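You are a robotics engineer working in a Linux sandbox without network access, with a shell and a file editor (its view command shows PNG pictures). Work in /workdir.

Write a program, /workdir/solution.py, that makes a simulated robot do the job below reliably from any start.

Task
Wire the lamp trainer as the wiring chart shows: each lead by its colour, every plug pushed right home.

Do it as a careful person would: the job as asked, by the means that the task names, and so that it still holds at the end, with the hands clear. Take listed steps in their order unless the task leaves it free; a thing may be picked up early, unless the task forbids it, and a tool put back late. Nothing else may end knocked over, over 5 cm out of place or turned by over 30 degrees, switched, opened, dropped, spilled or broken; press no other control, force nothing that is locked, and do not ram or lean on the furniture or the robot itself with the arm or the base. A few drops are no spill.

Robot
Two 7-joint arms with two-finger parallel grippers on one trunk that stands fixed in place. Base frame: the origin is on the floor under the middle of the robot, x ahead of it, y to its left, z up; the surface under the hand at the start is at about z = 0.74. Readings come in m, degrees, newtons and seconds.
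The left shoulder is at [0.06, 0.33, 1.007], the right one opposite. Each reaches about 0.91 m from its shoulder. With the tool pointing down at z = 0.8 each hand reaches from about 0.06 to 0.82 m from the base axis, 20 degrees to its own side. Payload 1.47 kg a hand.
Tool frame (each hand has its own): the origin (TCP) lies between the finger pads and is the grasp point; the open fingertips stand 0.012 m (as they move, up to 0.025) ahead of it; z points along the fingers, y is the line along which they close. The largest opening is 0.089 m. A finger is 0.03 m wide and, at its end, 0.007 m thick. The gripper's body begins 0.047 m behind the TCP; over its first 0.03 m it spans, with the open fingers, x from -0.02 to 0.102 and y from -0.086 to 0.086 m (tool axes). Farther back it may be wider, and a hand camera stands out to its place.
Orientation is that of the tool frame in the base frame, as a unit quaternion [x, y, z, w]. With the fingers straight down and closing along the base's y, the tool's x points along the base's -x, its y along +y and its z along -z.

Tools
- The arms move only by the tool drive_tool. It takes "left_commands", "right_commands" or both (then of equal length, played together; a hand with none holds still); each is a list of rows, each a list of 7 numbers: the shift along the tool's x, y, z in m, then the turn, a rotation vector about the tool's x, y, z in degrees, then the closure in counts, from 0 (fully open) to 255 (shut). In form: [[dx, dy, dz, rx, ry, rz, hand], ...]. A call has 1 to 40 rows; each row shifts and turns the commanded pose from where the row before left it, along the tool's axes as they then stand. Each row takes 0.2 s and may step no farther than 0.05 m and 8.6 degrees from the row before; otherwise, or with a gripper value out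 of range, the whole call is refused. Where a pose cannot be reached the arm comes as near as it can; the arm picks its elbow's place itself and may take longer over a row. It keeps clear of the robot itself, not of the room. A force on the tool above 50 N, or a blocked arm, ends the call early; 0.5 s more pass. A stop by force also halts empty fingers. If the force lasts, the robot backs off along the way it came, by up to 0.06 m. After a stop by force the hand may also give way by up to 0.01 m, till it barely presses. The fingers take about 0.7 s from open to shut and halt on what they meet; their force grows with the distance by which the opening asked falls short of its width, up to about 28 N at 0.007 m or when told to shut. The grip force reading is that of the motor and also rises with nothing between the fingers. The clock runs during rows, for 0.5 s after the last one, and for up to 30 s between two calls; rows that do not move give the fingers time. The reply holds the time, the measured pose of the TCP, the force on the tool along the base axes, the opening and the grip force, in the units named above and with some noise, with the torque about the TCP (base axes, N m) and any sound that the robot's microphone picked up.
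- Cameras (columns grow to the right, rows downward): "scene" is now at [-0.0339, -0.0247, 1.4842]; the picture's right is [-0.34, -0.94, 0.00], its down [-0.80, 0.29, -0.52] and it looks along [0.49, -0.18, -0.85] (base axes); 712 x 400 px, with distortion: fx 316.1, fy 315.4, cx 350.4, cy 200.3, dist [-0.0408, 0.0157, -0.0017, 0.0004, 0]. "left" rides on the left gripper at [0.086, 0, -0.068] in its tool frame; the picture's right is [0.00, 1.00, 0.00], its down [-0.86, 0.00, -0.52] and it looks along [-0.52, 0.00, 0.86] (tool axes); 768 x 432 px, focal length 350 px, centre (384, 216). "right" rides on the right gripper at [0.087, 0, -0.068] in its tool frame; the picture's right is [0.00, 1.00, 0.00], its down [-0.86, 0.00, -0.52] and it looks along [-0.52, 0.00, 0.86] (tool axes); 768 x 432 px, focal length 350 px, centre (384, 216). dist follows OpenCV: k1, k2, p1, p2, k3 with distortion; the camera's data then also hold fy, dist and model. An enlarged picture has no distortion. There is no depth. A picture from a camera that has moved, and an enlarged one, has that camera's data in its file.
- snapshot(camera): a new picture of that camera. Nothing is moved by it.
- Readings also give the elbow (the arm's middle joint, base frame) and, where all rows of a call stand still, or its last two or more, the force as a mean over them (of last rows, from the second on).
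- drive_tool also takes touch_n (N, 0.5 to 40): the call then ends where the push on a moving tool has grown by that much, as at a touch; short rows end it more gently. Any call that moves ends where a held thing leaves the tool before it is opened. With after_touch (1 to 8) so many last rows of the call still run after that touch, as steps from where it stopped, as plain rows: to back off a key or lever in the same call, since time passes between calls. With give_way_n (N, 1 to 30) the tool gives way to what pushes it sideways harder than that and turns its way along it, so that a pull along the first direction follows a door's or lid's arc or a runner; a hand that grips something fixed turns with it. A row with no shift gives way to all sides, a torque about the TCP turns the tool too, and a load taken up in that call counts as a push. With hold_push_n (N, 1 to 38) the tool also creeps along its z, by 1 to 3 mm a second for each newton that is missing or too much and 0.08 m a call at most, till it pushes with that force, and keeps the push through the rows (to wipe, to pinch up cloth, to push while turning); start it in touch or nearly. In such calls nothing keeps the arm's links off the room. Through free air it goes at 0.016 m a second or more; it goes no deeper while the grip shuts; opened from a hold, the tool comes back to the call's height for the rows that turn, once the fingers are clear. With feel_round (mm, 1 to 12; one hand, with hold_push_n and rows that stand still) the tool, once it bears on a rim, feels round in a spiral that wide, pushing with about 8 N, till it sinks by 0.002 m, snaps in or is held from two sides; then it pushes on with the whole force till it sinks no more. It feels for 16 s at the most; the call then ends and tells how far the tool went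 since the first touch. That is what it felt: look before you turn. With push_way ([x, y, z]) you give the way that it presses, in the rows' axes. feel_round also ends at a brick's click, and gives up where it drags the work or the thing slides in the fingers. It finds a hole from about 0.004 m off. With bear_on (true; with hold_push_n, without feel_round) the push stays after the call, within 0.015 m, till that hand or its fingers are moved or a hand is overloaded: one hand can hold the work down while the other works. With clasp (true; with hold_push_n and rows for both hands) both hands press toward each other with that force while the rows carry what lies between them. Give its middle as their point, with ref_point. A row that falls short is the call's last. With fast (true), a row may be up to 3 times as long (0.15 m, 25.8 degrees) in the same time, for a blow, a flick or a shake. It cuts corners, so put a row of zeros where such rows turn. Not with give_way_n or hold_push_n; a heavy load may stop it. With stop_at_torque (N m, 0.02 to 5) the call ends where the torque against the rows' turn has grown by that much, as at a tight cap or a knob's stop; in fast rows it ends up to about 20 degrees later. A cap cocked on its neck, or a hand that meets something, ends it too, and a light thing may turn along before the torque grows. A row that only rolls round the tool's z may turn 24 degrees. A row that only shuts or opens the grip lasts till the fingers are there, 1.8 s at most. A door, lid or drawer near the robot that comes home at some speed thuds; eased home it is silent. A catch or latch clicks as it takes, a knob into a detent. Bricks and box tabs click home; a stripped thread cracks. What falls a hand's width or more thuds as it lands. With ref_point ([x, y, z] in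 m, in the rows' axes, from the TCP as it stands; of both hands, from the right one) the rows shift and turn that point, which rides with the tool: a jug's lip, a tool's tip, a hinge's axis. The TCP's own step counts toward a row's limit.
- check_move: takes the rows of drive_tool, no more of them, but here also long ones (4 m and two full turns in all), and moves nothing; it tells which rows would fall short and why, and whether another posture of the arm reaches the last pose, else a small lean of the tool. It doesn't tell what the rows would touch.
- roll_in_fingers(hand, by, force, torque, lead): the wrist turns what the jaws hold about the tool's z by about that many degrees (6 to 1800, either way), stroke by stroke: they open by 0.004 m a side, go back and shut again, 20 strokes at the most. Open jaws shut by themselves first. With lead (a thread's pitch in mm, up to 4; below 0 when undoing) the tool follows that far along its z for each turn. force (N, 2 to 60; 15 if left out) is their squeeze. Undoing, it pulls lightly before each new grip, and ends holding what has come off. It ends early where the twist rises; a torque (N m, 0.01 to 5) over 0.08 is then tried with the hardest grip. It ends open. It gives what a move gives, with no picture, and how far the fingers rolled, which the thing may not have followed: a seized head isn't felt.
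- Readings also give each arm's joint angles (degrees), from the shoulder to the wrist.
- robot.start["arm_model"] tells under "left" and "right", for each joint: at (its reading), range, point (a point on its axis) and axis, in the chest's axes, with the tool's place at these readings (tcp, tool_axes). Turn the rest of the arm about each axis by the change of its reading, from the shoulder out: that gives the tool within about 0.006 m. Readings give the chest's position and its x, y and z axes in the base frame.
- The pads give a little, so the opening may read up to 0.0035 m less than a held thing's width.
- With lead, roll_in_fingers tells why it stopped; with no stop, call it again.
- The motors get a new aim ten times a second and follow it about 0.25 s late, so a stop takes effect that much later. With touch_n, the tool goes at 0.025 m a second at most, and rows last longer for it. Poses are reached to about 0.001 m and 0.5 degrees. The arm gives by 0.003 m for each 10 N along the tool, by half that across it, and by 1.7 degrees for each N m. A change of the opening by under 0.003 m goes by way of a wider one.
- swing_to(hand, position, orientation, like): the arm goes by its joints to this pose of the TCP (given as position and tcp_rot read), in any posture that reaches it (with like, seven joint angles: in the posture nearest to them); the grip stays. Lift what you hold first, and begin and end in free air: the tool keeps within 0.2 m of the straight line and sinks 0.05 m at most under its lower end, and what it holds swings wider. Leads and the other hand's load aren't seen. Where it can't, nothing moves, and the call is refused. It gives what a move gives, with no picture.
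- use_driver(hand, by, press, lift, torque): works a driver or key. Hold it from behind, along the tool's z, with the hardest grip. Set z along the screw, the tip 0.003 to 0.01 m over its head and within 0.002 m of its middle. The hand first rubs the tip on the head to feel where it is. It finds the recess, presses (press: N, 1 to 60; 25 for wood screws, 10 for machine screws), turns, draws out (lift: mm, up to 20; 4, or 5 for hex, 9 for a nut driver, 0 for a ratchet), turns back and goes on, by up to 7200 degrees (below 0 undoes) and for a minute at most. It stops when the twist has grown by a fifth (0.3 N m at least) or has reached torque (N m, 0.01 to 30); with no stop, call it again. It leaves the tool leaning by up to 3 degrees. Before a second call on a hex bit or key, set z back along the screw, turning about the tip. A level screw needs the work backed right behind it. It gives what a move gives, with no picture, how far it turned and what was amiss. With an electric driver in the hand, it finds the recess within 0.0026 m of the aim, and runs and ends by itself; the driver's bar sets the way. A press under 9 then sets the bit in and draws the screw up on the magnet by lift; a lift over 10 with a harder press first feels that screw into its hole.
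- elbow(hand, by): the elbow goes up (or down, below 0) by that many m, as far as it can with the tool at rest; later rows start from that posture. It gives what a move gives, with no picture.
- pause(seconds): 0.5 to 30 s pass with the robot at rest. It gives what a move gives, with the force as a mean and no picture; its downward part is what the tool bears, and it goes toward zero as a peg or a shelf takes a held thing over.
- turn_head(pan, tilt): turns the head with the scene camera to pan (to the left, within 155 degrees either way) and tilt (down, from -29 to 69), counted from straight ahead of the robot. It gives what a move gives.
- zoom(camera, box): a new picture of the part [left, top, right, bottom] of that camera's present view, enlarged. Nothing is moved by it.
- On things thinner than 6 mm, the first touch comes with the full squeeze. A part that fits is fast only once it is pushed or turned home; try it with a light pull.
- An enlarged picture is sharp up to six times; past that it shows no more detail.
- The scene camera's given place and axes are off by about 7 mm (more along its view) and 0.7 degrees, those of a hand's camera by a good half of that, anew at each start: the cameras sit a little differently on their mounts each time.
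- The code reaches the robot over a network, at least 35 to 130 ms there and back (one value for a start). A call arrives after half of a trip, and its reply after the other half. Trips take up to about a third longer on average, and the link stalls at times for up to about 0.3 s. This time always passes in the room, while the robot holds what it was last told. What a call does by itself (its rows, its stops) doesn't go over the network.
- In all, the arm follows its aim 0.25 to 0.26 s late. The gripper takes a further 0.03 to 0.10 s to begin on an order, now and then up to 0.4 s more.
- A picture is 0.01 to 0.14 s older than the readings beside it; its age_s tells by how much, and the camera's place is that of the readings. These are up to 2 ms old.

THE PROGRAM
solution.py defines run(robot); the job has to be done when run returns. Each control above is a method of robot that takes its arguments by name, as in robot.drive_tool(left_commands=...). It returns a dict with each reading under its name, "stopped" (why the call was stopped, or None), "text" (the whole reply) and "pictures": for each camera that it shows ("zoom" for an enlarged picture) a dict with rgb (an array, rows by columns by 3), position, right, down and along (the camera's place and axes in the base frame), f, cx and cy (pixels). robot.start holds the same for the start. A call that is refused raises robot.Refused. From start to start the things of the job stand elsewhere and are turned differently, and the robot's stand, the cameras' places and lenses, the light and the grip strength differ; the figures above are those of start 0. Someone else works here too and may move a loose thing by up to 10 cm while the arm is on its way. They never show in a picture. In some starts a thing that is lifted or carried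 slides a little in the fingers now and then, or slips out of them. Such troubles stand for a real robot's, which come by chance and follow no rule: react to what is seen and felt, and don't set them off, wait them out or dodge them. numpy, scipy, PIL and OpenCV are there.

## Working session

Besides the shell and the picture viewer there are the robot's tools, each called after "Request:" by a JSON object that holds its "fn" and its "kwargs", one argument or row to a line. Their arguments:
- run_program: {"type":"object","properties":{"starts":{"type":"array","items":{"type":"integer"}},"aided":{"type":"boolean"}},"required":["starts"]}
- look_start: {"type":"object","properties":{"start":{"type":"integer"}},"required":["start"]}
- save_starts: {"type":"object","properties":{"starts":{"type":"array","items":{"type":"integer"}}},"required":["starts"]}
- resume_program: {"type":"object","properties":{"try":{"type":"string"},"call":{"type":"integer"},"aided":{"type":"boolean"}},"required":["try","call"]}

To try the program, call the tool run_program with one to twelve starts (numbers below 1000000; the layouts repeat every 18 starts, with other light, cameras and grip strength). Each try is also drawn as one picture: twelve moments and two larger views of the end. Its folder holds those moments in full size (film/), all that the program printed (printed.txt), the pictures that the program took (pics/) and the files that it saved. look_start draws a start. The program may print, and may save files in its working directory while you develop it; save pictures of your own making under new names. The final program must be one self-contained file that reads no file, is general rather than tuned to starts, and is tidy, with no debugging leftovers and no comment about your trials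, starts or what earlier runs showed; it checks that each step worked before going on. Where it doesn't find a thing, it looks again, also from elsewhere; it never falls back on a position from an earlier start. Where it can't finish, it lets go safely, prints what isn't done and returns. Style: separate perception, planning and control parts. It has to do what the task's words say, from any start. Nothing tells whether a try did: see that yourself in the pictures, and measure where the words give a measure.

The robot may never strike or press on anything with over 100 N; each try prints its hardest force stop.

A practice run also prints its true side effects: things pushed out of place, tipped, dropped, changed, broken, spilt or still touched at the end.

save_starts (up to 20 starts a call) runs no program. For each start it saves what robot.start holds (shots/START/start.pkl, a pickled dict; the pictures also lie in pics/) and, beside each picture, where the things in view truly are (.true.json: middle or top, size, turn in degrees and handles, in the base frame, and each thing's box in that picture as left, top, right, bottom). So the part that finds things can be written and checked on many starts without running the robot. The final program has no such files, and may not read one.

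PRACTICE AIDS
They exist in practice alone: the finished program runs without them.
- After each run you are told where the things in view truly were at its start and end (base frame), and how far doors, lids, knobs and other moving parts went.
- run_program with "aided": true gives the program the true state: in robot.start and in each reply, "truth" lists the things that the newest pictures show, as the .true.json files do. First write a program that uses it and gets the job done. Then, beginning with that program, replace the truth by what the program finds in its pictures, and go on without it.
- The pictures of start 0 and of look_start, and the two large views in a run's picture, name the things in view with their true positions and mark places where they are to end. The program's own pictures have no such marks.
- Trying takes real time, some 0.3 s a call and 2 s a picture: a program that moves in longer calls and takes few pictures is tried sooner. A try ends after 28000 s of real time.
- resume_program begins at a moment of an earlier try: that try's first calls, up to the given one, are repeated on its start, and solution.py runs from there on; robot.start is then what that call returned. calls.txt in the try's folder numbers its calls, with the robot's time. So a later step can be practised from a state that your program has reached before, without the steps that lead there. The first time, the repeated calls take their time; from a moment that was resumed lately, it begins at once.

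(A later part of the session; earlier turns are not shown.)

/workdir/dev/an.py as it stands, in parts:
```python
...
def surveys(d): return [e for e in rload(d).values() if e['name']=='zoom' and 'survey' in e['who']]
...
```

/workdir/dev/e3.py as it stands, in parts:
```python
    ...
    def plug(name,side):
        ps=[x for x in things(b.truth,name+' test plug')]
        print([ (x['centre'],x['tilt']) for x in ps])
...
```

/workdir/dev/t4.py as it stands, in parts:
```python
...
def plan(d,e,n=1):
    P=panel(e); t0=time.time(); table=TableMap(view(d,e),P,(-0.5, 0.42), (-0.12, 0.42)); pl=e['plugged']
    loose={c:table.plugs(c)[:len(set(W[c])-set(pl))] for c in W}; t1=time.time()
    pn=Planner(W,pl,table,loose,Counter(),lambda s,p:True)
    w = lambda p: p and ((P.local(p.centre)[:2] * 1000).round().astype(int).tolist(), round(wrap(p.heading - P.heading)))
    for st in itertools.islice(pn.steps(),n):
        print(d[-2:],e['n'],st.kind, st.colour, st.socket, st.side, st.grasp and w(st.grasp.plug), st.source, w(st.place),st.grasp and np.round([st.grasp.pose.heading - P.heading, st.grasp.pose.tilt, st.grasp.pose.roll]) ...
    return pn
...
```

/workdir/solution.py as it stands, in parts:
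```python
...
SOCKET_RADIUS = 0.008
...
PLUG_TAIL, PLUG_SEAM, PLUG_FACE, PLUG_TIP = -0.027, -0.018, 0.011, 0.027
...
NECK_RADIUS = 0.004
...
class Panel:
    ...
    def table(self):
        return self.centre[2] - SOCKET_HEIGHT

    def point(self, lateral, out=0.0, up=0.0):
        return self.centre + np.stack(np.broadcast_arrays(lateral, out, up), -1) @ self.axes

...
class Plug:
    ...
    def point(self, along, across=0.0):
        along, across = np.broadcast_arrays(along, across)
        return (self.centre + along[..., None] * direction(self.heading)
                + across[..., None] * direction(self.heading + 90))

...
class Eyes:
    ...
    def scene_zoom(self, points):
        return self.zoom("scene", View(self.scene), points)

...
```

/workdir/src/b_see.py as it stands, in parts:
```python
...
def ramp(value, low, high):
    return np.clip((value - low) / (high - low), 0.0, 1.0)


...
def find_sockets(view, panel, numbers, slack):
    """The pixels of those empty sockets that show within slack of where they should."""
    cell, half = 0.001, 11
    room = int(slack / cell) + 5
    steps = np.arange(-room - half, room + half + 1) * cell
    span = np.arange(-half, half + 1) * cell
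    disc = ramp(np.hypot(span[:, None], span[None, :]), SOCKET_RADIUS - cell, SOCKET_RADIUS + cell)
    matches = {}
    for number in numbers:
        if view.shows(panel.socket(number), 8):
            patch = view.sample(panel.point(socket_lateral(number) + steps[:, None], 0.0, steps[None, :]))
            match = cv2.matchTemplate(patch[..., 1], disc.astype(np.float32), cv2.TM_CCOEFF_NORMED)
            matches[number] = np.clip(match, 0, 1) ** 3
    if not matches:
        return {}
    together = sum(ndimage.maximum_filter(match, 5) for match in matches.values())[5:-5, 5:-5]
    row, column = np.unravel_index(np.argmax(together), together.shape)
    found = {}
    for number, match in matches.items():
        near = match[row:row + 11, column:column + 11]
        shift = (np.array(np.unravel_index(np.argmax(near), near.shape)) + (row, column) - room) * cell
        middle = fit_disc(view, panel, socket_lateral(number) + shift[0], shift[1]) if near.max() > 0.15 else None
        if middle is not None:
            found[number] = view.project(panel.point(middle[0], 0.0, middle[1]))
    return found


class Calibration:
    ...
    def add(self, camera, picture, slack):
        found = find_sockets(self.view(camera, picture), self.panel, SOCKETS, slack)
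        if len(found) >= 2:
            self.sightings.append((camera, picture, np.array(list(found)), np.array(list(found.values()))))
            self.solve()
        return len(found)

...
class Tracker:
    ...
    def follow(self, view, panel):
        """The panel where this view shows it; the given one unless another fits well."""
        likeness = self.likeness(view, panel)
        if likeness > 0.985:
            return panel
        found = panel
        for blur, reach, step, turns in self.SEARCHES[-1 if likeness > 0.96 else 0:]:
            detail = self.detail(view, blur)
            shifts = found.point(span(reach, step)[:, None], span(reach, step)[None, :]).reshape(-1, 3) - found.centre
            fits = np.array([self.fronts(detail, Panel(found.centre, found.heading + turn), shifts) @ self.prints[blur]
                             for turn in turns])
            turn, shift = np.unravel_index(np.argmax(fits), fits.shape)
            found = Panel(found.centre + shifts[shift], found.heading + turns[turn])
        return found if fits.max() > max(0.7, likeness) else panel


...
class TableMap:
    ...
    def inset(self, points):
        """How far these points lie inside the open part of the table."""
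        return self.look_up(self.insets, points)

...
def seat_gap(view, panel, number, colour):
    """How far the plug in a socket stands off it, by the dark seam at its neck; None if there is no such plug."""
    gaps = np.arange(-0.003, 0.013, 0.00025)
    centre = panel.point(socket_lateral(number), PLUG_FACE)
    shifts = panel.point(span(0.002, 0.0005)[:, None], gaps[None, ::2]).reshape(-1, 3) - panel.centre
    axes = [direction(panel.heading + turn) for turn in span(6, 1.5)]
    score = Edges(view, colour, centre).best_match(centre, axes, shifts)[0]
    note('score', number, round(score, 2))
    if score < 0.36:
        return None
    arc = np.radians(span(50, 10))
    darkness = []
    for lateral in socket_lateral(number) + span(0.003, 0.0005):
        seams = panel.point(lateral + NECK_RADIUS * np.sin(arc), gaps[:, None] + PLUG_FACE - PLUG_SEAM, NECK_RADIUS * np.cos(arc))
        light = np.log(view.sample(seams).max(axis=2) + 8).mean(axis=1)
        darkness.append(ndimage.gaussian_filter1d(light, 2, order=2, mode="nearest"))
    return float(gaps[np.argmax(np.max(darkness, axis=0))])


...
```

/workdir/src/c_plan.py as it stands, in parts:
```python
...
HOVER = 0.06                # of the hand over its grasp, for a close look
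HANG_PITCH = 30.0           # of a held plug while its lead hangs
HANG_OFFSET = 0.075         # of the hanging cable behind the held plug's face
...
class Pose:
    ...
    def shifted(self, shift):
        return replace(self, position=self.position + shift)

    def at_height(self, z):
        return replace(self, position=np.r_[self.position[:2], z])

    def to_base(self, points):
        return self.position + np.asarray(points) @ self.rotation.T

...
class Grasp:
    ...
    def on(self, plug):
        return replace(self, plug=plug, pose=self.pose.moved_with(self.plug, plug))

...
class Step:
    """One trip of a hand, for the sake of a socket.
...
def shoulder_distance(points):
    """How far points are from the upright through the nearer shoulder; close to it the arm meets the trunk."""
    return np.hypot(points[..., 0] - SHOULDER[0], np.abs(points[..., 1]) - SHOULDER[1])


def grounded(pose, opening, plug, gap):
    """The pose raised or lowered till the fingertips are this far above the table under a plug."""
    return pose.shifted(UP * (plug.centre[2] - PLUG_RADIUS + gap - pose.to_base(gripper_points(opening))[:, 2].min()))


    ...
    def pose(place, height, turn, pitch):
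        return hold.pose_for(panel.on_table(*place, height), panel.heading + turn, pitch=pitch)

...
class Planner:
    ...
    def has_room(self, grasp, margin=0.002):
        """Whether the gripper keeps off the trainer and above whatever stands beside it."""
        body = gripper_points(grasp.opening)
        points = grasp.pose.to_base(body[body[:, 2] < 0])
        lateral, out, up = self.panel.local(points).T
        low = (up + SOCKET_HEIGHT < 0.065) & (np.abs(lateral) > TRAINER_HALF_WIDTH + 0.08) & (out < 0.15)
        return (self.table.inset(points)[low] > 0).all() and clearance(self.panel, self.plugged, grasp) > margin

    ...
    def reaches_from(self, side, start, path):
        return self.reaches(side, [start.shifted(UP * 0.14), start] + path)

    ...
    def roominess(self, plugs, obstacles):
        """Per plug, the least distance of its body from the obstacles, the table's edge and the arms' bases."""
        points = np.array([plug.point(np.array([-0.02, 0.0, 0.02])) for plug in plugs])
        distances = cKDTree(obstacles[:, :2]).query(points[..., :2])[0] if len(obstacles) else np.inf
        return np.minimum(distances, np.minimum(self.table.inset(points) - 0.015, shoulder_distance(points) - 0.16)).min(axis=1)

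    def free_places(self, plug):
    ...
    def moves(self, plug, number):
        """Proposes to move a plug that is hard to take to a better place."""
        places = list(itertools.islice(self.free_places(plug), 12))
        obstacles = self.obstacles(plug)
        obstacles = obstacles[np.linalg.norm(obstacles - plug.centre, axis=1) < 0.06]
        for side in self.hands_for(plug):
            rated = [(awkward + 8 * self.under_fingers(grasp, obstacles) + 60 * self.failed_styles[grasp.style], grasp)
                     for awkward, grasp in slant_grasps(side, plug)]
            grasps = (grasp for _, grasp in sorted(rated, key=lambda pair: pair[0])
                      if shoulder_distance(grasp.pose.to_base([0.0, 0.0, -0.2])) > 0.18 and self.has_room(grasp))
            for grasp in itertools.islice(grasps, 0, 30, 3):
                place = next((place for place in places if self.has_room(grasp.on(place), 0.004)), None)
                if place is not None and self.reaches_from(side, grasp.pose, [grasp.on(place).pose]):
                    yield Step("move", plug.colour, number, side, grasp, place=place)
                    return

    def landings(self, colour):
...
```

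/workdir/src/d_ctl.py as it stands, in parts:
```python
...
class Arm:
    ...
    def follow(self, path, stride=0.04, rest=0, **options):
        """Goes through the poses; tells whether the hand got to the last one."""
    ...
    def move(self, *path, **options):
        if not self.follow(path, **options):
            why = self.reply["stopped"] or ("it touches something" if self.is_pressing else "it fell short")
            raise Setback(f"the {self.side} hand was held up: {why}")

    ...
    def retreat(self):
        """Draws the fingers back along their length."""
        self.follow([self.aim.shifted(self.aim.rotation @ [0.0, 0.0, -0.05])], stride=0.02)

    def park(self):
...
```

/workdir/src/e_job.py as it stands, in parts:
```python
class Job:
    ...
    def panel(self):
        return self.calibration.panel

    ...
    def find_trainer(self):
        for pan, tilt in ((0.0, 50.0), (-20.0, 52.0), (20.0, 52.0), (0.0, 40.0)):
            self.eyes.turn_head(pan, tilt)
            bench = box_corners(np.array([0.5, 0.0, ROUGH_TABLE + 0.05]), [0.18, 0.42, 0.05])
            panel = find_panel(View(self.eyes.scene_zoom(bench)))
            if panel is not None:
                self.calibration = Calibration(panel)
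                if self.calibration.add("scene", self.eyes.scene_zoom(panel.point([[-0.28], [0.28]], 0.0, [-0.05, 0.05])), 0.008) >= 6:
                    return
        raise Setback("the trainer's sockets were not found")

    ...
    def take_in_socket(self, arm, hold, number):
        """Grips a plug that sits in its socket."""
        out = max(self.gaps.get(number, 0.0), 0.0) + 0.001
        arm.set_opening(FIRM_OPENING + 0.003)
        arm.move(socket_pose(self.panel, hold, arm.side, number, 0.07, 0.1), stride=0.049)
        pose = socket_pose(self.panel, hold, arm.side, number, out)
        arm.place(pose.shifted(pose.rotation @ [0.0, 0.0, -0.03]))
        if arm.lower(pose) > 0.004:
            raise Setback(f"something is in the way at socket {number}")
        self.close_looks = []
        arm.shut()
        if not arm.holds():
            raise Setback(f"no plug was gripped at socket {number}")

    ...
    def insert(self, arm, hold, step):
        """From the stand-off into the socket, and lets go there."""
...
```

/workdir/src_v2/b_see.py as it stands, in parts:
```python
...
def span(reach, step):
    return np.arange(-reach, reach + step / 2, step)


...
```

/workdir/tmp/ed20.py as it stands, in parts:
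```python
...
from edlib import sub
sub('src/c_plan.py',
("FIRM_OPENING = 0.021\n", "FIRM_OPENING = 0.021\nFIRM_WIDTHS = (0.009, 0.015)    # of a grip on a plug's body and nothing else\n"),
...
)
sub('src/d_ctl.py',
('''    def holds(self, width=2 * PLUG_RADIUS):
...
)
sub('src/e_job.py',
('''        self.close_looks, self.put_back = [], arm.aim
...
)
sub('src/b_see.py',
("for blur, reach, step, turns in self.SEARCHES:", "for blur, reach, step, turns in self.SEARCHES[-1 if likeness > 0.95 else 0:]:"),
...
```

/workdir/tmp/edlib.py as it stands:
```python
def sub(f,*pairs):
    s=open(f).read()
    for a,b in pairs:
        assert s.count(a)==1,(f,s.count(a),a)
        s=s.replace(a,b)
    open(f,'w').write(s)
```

```bash
cd /workdir && cat > tmp/ed21.py <<'EOF'
import sys; sys.path.insert(0,'tmp')
from edlib import sub
sub('src/c_plan.py',
('''    def at_height(self, z):
''','''    def drawn_back(self, distance):
        return replace(self, position=self.to_base([0.0, 0.0, -distance]))

    def at_height(self, z):
'''),
("HANG_PITCH = 30.0 ", "RETREAT = 0.05              # of the hand along its fingers, after letting go\nHANG_PITCH = 30.0 "),
('''def grounded(pose''','''def wrist_room(pose):
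    return shoulder_distance(pose.drawn_back(0.2).position)


def grounded(pose'''),
('''                      if shoulder_distance(grasp.pose.to_base([0.0, 0.0, -0.2])) > 0.18 and self.has_room(grasp))
            for grasp in itertools.islice(grasps, 0, 30, 3):
                place = next((place for place in places if self.has_room(grasp.on(place), 0.004)), None)
                if place is not None and self.reaches_from(side, grasp.pose, [grasp.on(place).pose]):
                    yield Step("move", plug.colour, number, side, grasp, place=place)
                    return
''','''                      if wrist_room(grasp.pose) > 0.18 and self.has_room(grasp))
            for grasp in itertools.islice(grasps, 0, 30, 3):
                end = next((end for end in map(grasp.on, places) if wrist_room(end.pose) > 0.2 and self.has_room(end, 0.004)), None)
                if end is not None and self.reaches_from(side, grasp.pose, [end.pose, end.pose.drawn_back(RETREAT)]):
                    yield Step("move", plug.colour, number, side, grasp, place=end.plug)
                    return
'''),
)
sub('src/d_ctl.py',
('''        """Draws the fingers back along their length."""
        self.follow([self.aim.shifted(self.aim.rotation @ [0.0, 0.0, -0.05])], stride=0.02)
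''','''        self.follow([self.aim.drawn_back(RETREAT)], stride=0.02)
'''),
)
sub('src/e_job.py',
("arm.place(pose.shifted(pose.rotation @ [0.0, 0.0, -0.03]))", "arm.place(pose.drawn_back(0.03))"),
)
EOF
python3 tmp/ed21.py && ./py dev/build.py && cat > tmp/tk.py <<'EOF'
from an import *
from t4 import plan
import sys,re
from multiprocessing import Pool
def job(d):
    ns=[int(m.group(1)) for m in re.finditer(r'\[(\d+)\] -- move',open(d+'/notes.txt').read())]
    lines={int(m.group(1)):m.group(0) for m in re.finditer(r'\[(\d+)\] -- move.*',open(d+'/notes.txt').read())}
    S=[e for e in surveys(d) if 'check_sockets' not in e['who']]
    import io,contextlib
    out=io.StringIO()
    with contextlib.redirect_stdout(out):
        for n in ns:
            e=[e for e in S if e['n']<=n][-1]
            print('  was',lines[n][:100]); plan(d,e,1)
    return out.getvalue()
if __name__=='__main__':
    with Pool(4) as p:
        for o in p.imap(job,sorted(glob.glob('runs/017_*'))): print(o,end='')
EOF
nproc; timeout 550 ./py tmp/tk.py
```

```text
2
  was [113] -- move yellow 7 right ([-188, 207], -90, 1.0) None ([-158, 236], -90, 1.0) [-90.0, 0.0, 13.0]
36 110 move yellow 7 right ([-188, 207], -90) None ([-158, 236], -90) [-90.0, 0.0, 13.0] 6.9 0.6
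  was [149] -- move blue 8 right ([-286, 93], -93, 1.0) None ([-239, 121], -68, 1.0) [-93.0, 0.0, 13.0] t 
36 146 move blue 8 right ([-286, 93], -93) None ([-239, 121], -68) [-93.0, 0.0, 13.0] 5.4 1.2
  was [52] -- move blue 5 left ([268, 42], 81, 1.0) None ([280, 116], 81, 1.0) [81.0, 0.0, 0.0] t 79.6
37 50 move blue 5 left ([268, 42], 81) None ([280, 116], 81) [81.0, 0.0, 0.0] 7.1 1.3
  was [67] -- move blue 5 left ([281, 112], 85, 1.0) None ([279, 82], 85, 1.0) [85.0, 0.0, 0.0] t 101.8
37 65 move blue 5 left ([281, 112], 85) None ([279, 82], 85) [85.0, 0.0, 0.0] 7.2 0.9
  was [100] -- move black 4 left ([184, 112], 93, 0.95) None ([215, 99], 93, 1.0) [93.0, 0.0, 13.0] t 156.
37 97 move black 4 left ([184, 112], 93) None ([215, 99], 93) [93.0, 0.0, 13.0] 6.1 1.3
  was [150] -- move yellow 7 right ([-191, 228], -102, 0.98) None ([-170, 254], -102, 1.0) [-102.0, 0.0, 0
37 147 move yellow 7 right ([-191, 228], -102) None ([-170, 254], -102) [-102.0, 0.0, 0.0] 6.6 0.8
  was [54] -- move blue 5 left ([152, 65], 96, 1.0) None ([195, 85], 96, 1.0) [96.0, 0.0, -8.0] t 79.6
38 52 move blue 5 left ([152, 65], 96) None ([195, 85], 96) [96.0, 0.0, -8.0] 4.7 0.9
  was [125] -- move yellow 7 right ([-177, 219], -90, 1.0) None ([-177, 174], -90, 1.0) [-90.0, 20.0, 0.0]
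38 122 move yellow 7 right ([-177, 219], -90) None ([-177, 174], -90) [-90.0, 20.0, 0.0] 7.1 0.9
  was [238] -- move red 1 right ([-306, 41], -79, 1.0) None ([-314, 85], -79, 1.0) [-79.0, 0.0, 0.0] t 392
38 235 move red 1 right ([-306, 41], -79) None ([-314, 85], -79) [-79.0, 0.0, 0.0] 6.1 1.3
  was [52] -- move blue 5 left ([237, 43], 79, 1.0) None ([245, 87], 79, 1.0) [29.0, 33.0, 0.0] t 80.6
40 50 move blue 5 left ([237, 43], 79) None ([245, 87], 79) [29.0, 33.0, 0.0] 6.4 1.0
  was [148] -- move blue 8 right ([-245, 104], -119, 1.0) None ([-231, 130], -119, 1.0) [-119.0, 0.0, 0.0]
40 145 move blue 8 right ([-245, 104], -119) None ([-231, 130], -119) [-119.0, 0.0, 0.0] 5.4 0.9
  was [164] -- move blue 8 right ([-232, 130], -132, 1.0) None ([-212, 152], -132, 1.0) [-132.0, 0.0, 0.0]
40 161 move blue 8 right ([-232, 130], -132) None ([-212, 152], -132) [-132.0, 0.0, 0.0] 4.9 1.1
  was [76] -- move black 4 left ([217, 253], 86, 0.86) None ([260, 220], 86, 1.0) [86.0, 33.0, 0.0] t 116.
42 73 move black 4 left ([217, 253], 86) None ([260, 220], 86) [86.0, 33.0, 0.0] 3.9 0.9
  was [131] -- move yellow 7 right ([-166, 263], -103, 1.0) None ([-176, 219], -78, 1.0) [-103.0, 20.0, 0.
42 128 move yellow 7 right ([-166, 263], -103) None ([-176, 219], -78) [-103.0, 20.0, 0.0] 4.5 0.9
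  was [225] -- move red 1 right ([-318, 62], -86, 1.0) None ([-320, 92], -86, 1.0) [-86.0, 0.0, 0.0] t 349
42 222 move red 1 right ([-318, 62], -86) None ([-320, 92], -86) [-86.0, 0.0, 0.0] 5.7 1.0
  was [105] -- move yellow 7 right ([-189, 188], -88, 1.0) None ([-203, 143], -88, 1.0) [-88.0, 33.0, 8.0]
43 102 move yellow 7 right ([-189, 188], -88) None ([-203, 143], -88) [-88.0, 33.0, 8.0] 5.7 0.9
  was [158] -- move green 9 right ([-177, 242], -67, 0.99) None ([-199, 217], -67, 1.0) [-67.0, 0.0, 0.0] 
43 155 move green 9 right ([-177, 242], -67) None ([-199, 217], -67) [-67.0, 0.0, 0.0] 5.9 1.0
  was [168] -- move green 9 right ([-178, 243], -68, 0.74) None ([-200, 218], -68, 1.0) [-68.0, 0.0, -8.0]
43 165 move green 9 right ([-177, 242], -67) None ([-199, 217], -67) [-67.0, 0.0, 0.0] 5.1 0.7
  was [53] -- move blue 5 left ([241, 47], 89, 0.99) None ([242, 122], 89, 1.0) [-41.0, 20.0, 0.0] t 78.5
44 51 move blue 5 left ([241, 47], 89) None ([242, 122], 89) [-41.0, 20.0, 0.0] 8.9 1.2
  was [69] -- move blue 5 left ([241, 126], 140, 0.95) None ([272, 139], 115, 1.0) [-40.0, 0.0, 0.0] t 109
44 67 move blue 5 left ([241, 126], 140) None ([272, 139], 115) [-40.0, 0.0, 0.0] 7.7 0.9
  was [163] -- move blue 8 right ([-208, 63], -123, 1.0) None ([-251, 162], -123, 1.0) [37.0, 20.0, 0.0] t
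44 160 move blue 8 right ([-208, 63], -123) None ([-309, 128], -123) [37.0, 20.0, 0.0] 5.9 1.1
  was [183] -- move blue 8 right ([-240, 147], -139, 1.0) None ([-260, 169], -139, 1.0) [41.0, 0.0, 0.0] t
44 180 move blue 8 right ([-240, 147], -139) None ([-260, 169], -139) [41.0, 0.0, 0.0] 6.1 1.1
  was [217] -- move green 9 right ([-246, 112], -52, 1.0) None ([-264, 135], -52, 1.0) [-52.0, 20.0, 0.0] 
44 214 move green 9 right ([-246, 112], -52) None ([-264, 135], -52) [-52.0, 20.0, 0.0] 5.9 0.9
  was [297] -- move red 3 right ([-42, 176], -67, 0.99) None ([-54, 204], -92, 1.0) [-67.0, 20.0, 0.0] t 4
44 294 move red 3 right ([-42, 176], -67) None ([-54, 204], -92) [-67.0, 20.0, 0.0] 5.4 0.4
  was [108] -- move yellow 7 right ([-181, 237], -100, 1.0) None ([-162, 173], -100, 1.0) [-100.0, 33.0, 0
45 105 move yellow 7 right ([-181, 237], -100) None ([-162, 173], -100) [-100.0, 33.0, 0.0] 5.7 0.6
  was [198] -- move red 1 right ([-310, 18], -85, 1.0) None ([-316, 93], -85, 1.0) [-265.0, 20.0, 0.0] t 3
45 195 move red 1 right ([-310, 18], -85) None ([-316, 93], -85) [-265.0, 20.0, 0.0] 5.9 1.6
  was [109] -- move yellow 7 right ([-204, 187], -88, 1.0) None ([-202, 142], -88, 1.0) [-88.0, 20.0, 0.0]
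46 106 move yellow 7 right ([-204, 187], -88) None ([-202, 142], -88) [-88.0, 20.0, 0.0] 4.2 0.8
  was [142] -- move blue 8 right ([-271, 51], -96, 1.0) None ([-329, 72], -96, 1.0) [-276.0, 20.0, 0.0] t 
46 139 move blue 8 right ([-271, 51], -96) None ([-329, 72], -96) [-276.0, 20.0, 0.0] 5.3 1.1
  was [107] -- move yellow 7 right ([-200, 191], -93, 1.0) None ([-205, 101], -93, 1.0) [-93.0, 0.0, 0.0] 
50 104 move yellow 7 right ([-200, 191], -93) None ([-205, 101], -93) [-93.0, 0.0, 0.0] 6.3 0.7
  was [123] -- move yellow 7 right ([-204, 99], -75, 0.99) None ([-176, 169], -100, 1.0) [-75.0, 0.0, 13.0
50 120 move yellow 7 right ([-204, 99], -75) None ([-176, 169], -100) [-75.0, 0.0, 13.0] 4.8 1.1
  was [140] -- move yellow 7 right ([-176, 164], -90, 1.0) None ([-191, 134], -65, 1.0) [-90.0, 0.0, -13.0
50 137 move yellow 7 right ([-176, 164], -90) None ([-191, 134], -65) [-90.0, 0.0, -13.0] 4.6 1.1
  was [257] -- move red 1 right ([-137, 179], -72, 0.99) None ([-146, 207], -72, 1.0) [-72.0, 0.0, 13.0] t
50 254 move red 1 right ([-137, 179], -72) None ([-146, 207], -72) [-72.0, 0.0, 13.0] 6.2 0.9
  was [89] -- move yellow 2 left ([151, 97], 97, 1.0) None ([175, 145], 97, 1.0) [97.0, 20.0, 8.0] t 143.2
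52 86 move yellow 2 left ([151, 97], 97) None ([175, 145], 97) [97.0, 20.0, 8.0] 6.9 1.0
  was [138] -- move yellow 7 right ([-201, 102], -78, 1.0) None ([-192, 135], -78, 1.0) [-78.0, 0.0, 13.0]
52 135 move yellow 7 right ([-201, 102], -78) None ([-192, 135], -78) [-78.0, 0.0, 13.0] 6.2 0.9
  was [175] -- move blue 8 right ([-230, 54], -104, 1.0) None ([-245, 119], -104, 1.0) [41.0, 20.0, 0.0] t
52 172 move blue 8 right ([-228, 53], -107) None ([-259, 109], -82) [38.0, 33.0, 0.0] 6.0 0.9
  was [196] -- move blue 8 right ([-249, 116], -131, 1.0) None ([-313, 111], -81, 1.0) [-131.0, 0.0, -8.0]
52 189 move blue 8 right ([-249, 116], -131) None ([-313, 111], -81) [-1.0, 20.0, 0.0] 2.3 0.9
  was [250] -- move black 10 right ([-273, 210], -81, 0.94) None ([-266, 166], -81, 1.0) [-81.0, 33.0, 0.0
52 245 plug in black 10 right ([-273, 210], -81) None None [-81.0, 12.0, 0.0] 2.6 0.0
  was [328] -- move red 3 right ([-64, 163], -77, 0.99) None ([-97, 171], -77, 1.0) [-77.0, 20.0, 0.0] t 5
52 325 move red 3 right ([-64, 163], -77) None ([-97, 171], -77) [-77.0, 20.0, 0.0] 2.8 0.4
  was [109] -- move yellow 7 right ([-194, 181], -83, 1.0) None ([-174, 138], -83, 1.0) [-83.0, 20.0, 0.0]
53 106 move yellow 7 right ([-194, 181], -83) None ([-174, 138], -83) [-83.0, 20.0, 0.0] 4.5 0.8
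  was [145] -- move blue 8 right ([-201, 68], -71, 1.0) None ([-211, 96], -71, 1.0) [-71.0, 33.0, 0.0] t 2
53 142 move blue 8 right ([-201, 68], -71) None ([-211, 96], -71) [-71.0, 33.0, 0.0] 4.7 1.0
  was [215] -- move red 1 right ([-316, -23], -70, 0.99) None ([-385, 32], -70, 1.0) [-250.0, 20.0, 0.0] t
53 212 move red 1 right ([-316, -23], -70) None ([-385, 32], -70) [-250.0, 20.0, 0.0] 3.3 1.5
  was [253] -- move red 1 right ([-199, 156], -79, 0.99) None ([-228, 150], -79, 1.0) [-79.0, 20.0, 0.0] t
53 250 move red 1 right ([-198, 156], -79) None ([-227, 150], -79) [-79.0, 20.0, 0.0] 4.2 0.9
```

```bash
cd /workdir && cat > tmp/ed22.py <<'EOF'
import sys; sys.path.insert(0,'tmp')
from edlib import sub
sub('src/b_see.py',
('''    span = np.arange(-half, half + 1) * cell
    disc = ramp(np.hypot(span[:, None], span[None, :]), SOCKET_RADIUS - cell, SOCKET_RADIUS + cell)
''','''    offsets = np.arange(-half, half + 1) * cell
    disc = ramp(np.hypot(offsets[:, None], offsets[None, :]), SOCKET_RADIUS - cell, SOCKET_RADIUS + cell)
'''),
('''        found = panel
        for blur, reach, step, turns in self.SEARCHES[-1 if likeness > 0.96 else 0:]:
''','''        found = panel
        searches = self.SEARCHES[-1:] if likeness > 0.96 else self.SEARCHES
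        for blur, reach, step, turns in searches:
'''),
)
sub('src/c_plan.py',
('''                end = next((end for end in map(grasp.on, places) if wrist_room(end.pose) > 0.2 and self.has_room(end, 0.004)), None)
''','''                ends = (end for end in map(grasp.on, places) if wrist_room(end.pose) > 0.2 and self.has_room(end, 0.004))
                end = next(ends, None)
'''),
)
EOF
python3 tmp/ed22.py && ./py dev/build.py && ./py dev/build.py final && cat > tmp/lint.py <<'EOF'
import ast,re,collections,builtins
s=open('solution.py').read(); t=ast.parse(s)
print('lines',s.count('\n'),'longest',max(map(len,s.splitlines())), 'over125',sum(len(l)>125 for l in s.splitlines()))
defs=[]
for n in ast.walk(t):
    if isinstance(n,(ast.FunctionDef,ast.ClassDef)): defs.append(n.name)
    if isinstance(n,(ast.Import,ast.ImportFrom)): defs+= [a.asname or a.name for a in n.names]
for n in t.body+[m for c in t.body if isinstance(c,ast.ClassDef) for m in c.body]:
    if isinstance(n,ast.Assign):
        defs+=[x.id for tg in n.targets for x in ast.walk(tg) if isinstance(x,ast.Name)]
words=collections.Counter(re.findall(r'\w+',s))
print('unused',[d for d in defs if words[d]<2 and not d.startswith('__')])
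for f in ast.walk(t):
    if isinstance(f,ast.FunctionDef):
        st={x.id for x in ast.walk(f) if isinstance(x,ast.Name) and isinstance(x.ctx,ast.Store)}|{a.arg for a in f.args.args}
        ld={x.id for x in ast.walk(f) if isinstance(x,ast.Name) and isinstance(x.ctx,ast.Load)}
        u=st-ld-{'_','self'}
        if u: print('unused local',f.name,u)
allst={x.id for x in ast.walk(t) if isinstance(x,ast.Name) and isinstance(x.ctx,ast.Store)}|set(defs)|{a.arg for x in ast.walk(t) if isinstance(x,ast.arguments) for a in x.args+[y for y in (x.vararg,x.kwarg) if y]}|set(dir(builtins))
print('undefined',{x.id for x in ast.walk(t) if isinstance(x,ast.Name)}-allst)
EOF
python3 tmp/lint.py; grep -nE "note\(|peek\(|open\(|pickle|truth|imwrite|TODO|trial|start [0-9]" solution.py; grep -n "print(" solution.py; awk 'length>125{print FNR": "length}' solution.py
```

```text
lines 1549 longest 135 over125 3
unused ['run']
undefined {'trouble'}
1316:            print("Setback: the cameras do not agree on the trainer's place.")
1524:                print(f"Setback: {trouble}.")
1536:        print(f"Not done: {'; '.join(undone)}." if undone else "Wired as the chart shows.")
1544:        print(f"Giving up: {trouble}.")
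586: 130
982: 128
1277: 135
```

```bash
cd /workdir && for n in 586 982 1277; do sed -n "${n}p" solution.py; done; cat > tmp/ed23.py <<'EOF'
import sys; sys.path.insert(0,'tmp')
from edlib import sub
sub('src/b_see.py',
('''        seams = panel.point(lateral + NECK_RADIUS * np.sin(arc), gaps[:, None] + PLUG_FACE - PLUG_SEAM, NECK_RADIUS * np.cos(arc))
''','''        seams = panel.point(lateral + NECK_RADIUS * np.sin(arc), gaps[:, None] + PLUG_FACE - PLUG_SEAM,
                            NECK_RADIUS * np.cos(arc))
'''))
sub('src/c_plan.py',
('''        return np.minimum(distances, np.minimum(self.table.inset(points) - 0.015, shoulder_distance(points) - 0.16)).min(axis=1)
''','''        bounds = np.minimum(self.table.inset(points) - 0.015, shoulder_distance(points) - 0.16)
        return np.minimum(distances, bounds).min(axis=1)
'''))
sub('src/e_job.py',
('''                if self.calibration.add("scene", self.eyes.scene_zoom(panel.point([[-0.28], [0.28]], 0.0, [-0.05, 0.05])), 0.008) >= 6:
''','''                front = panel.point([[-0.28], [0.28]], 0.0, [-0.05, 0.05])
                if self.calibration.add("scene", self.eyes.scene_zoom(front), 0.008) >= 6:
'''))
EOF
python3 tmp/ed23.py && ./py dev/build.py && ./py dev/build.py final && python3 tmp/lint.py && python3 -c "
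import sys; sys.dont_write_bytecode=True
import solution; print('imports', solution.run)"; grep -n "^# ---\|    # -----" solution.py; md5sum solution.py
```

```text
        seams = panel.point(lateral + NECK_RADIUS * np.sin(arc), gaps[:, None] + PLUG_FACE - PLUG_SEAM, NECK_RADIUS * np.cos(arc))
        return np.minimum(distances, np.minimum(self.table.inset(points) - 0.015, shoulder_distance(points) - 0.16)).min(axis=1)
                if self.calibration.add("scene", self.eyes.scene_zoom(panel.point([[-0.28], [0.28]], 0.0, [-0.05, 0.05])), 0.008) >= 6:
lines 1552 longest 124 over125 0
unused ['run']
undefined {'trouble'}
imports <function run at 0x7f964a824220>
20:# ------------------------------------------------------------------ the things
123:# ------------------------------------------------------------------ perception
598:# -------------------------------------------------------------------- planning
1062:# --------------------------------------------------------------------- control
1270:    # ----- looking
1378:    # ----- taking and putting down
1431:    # ----- the steps
1494:    # ----- the whole
44608ef53b4bbfa6b592ab4c59252f0a  solution.py
```

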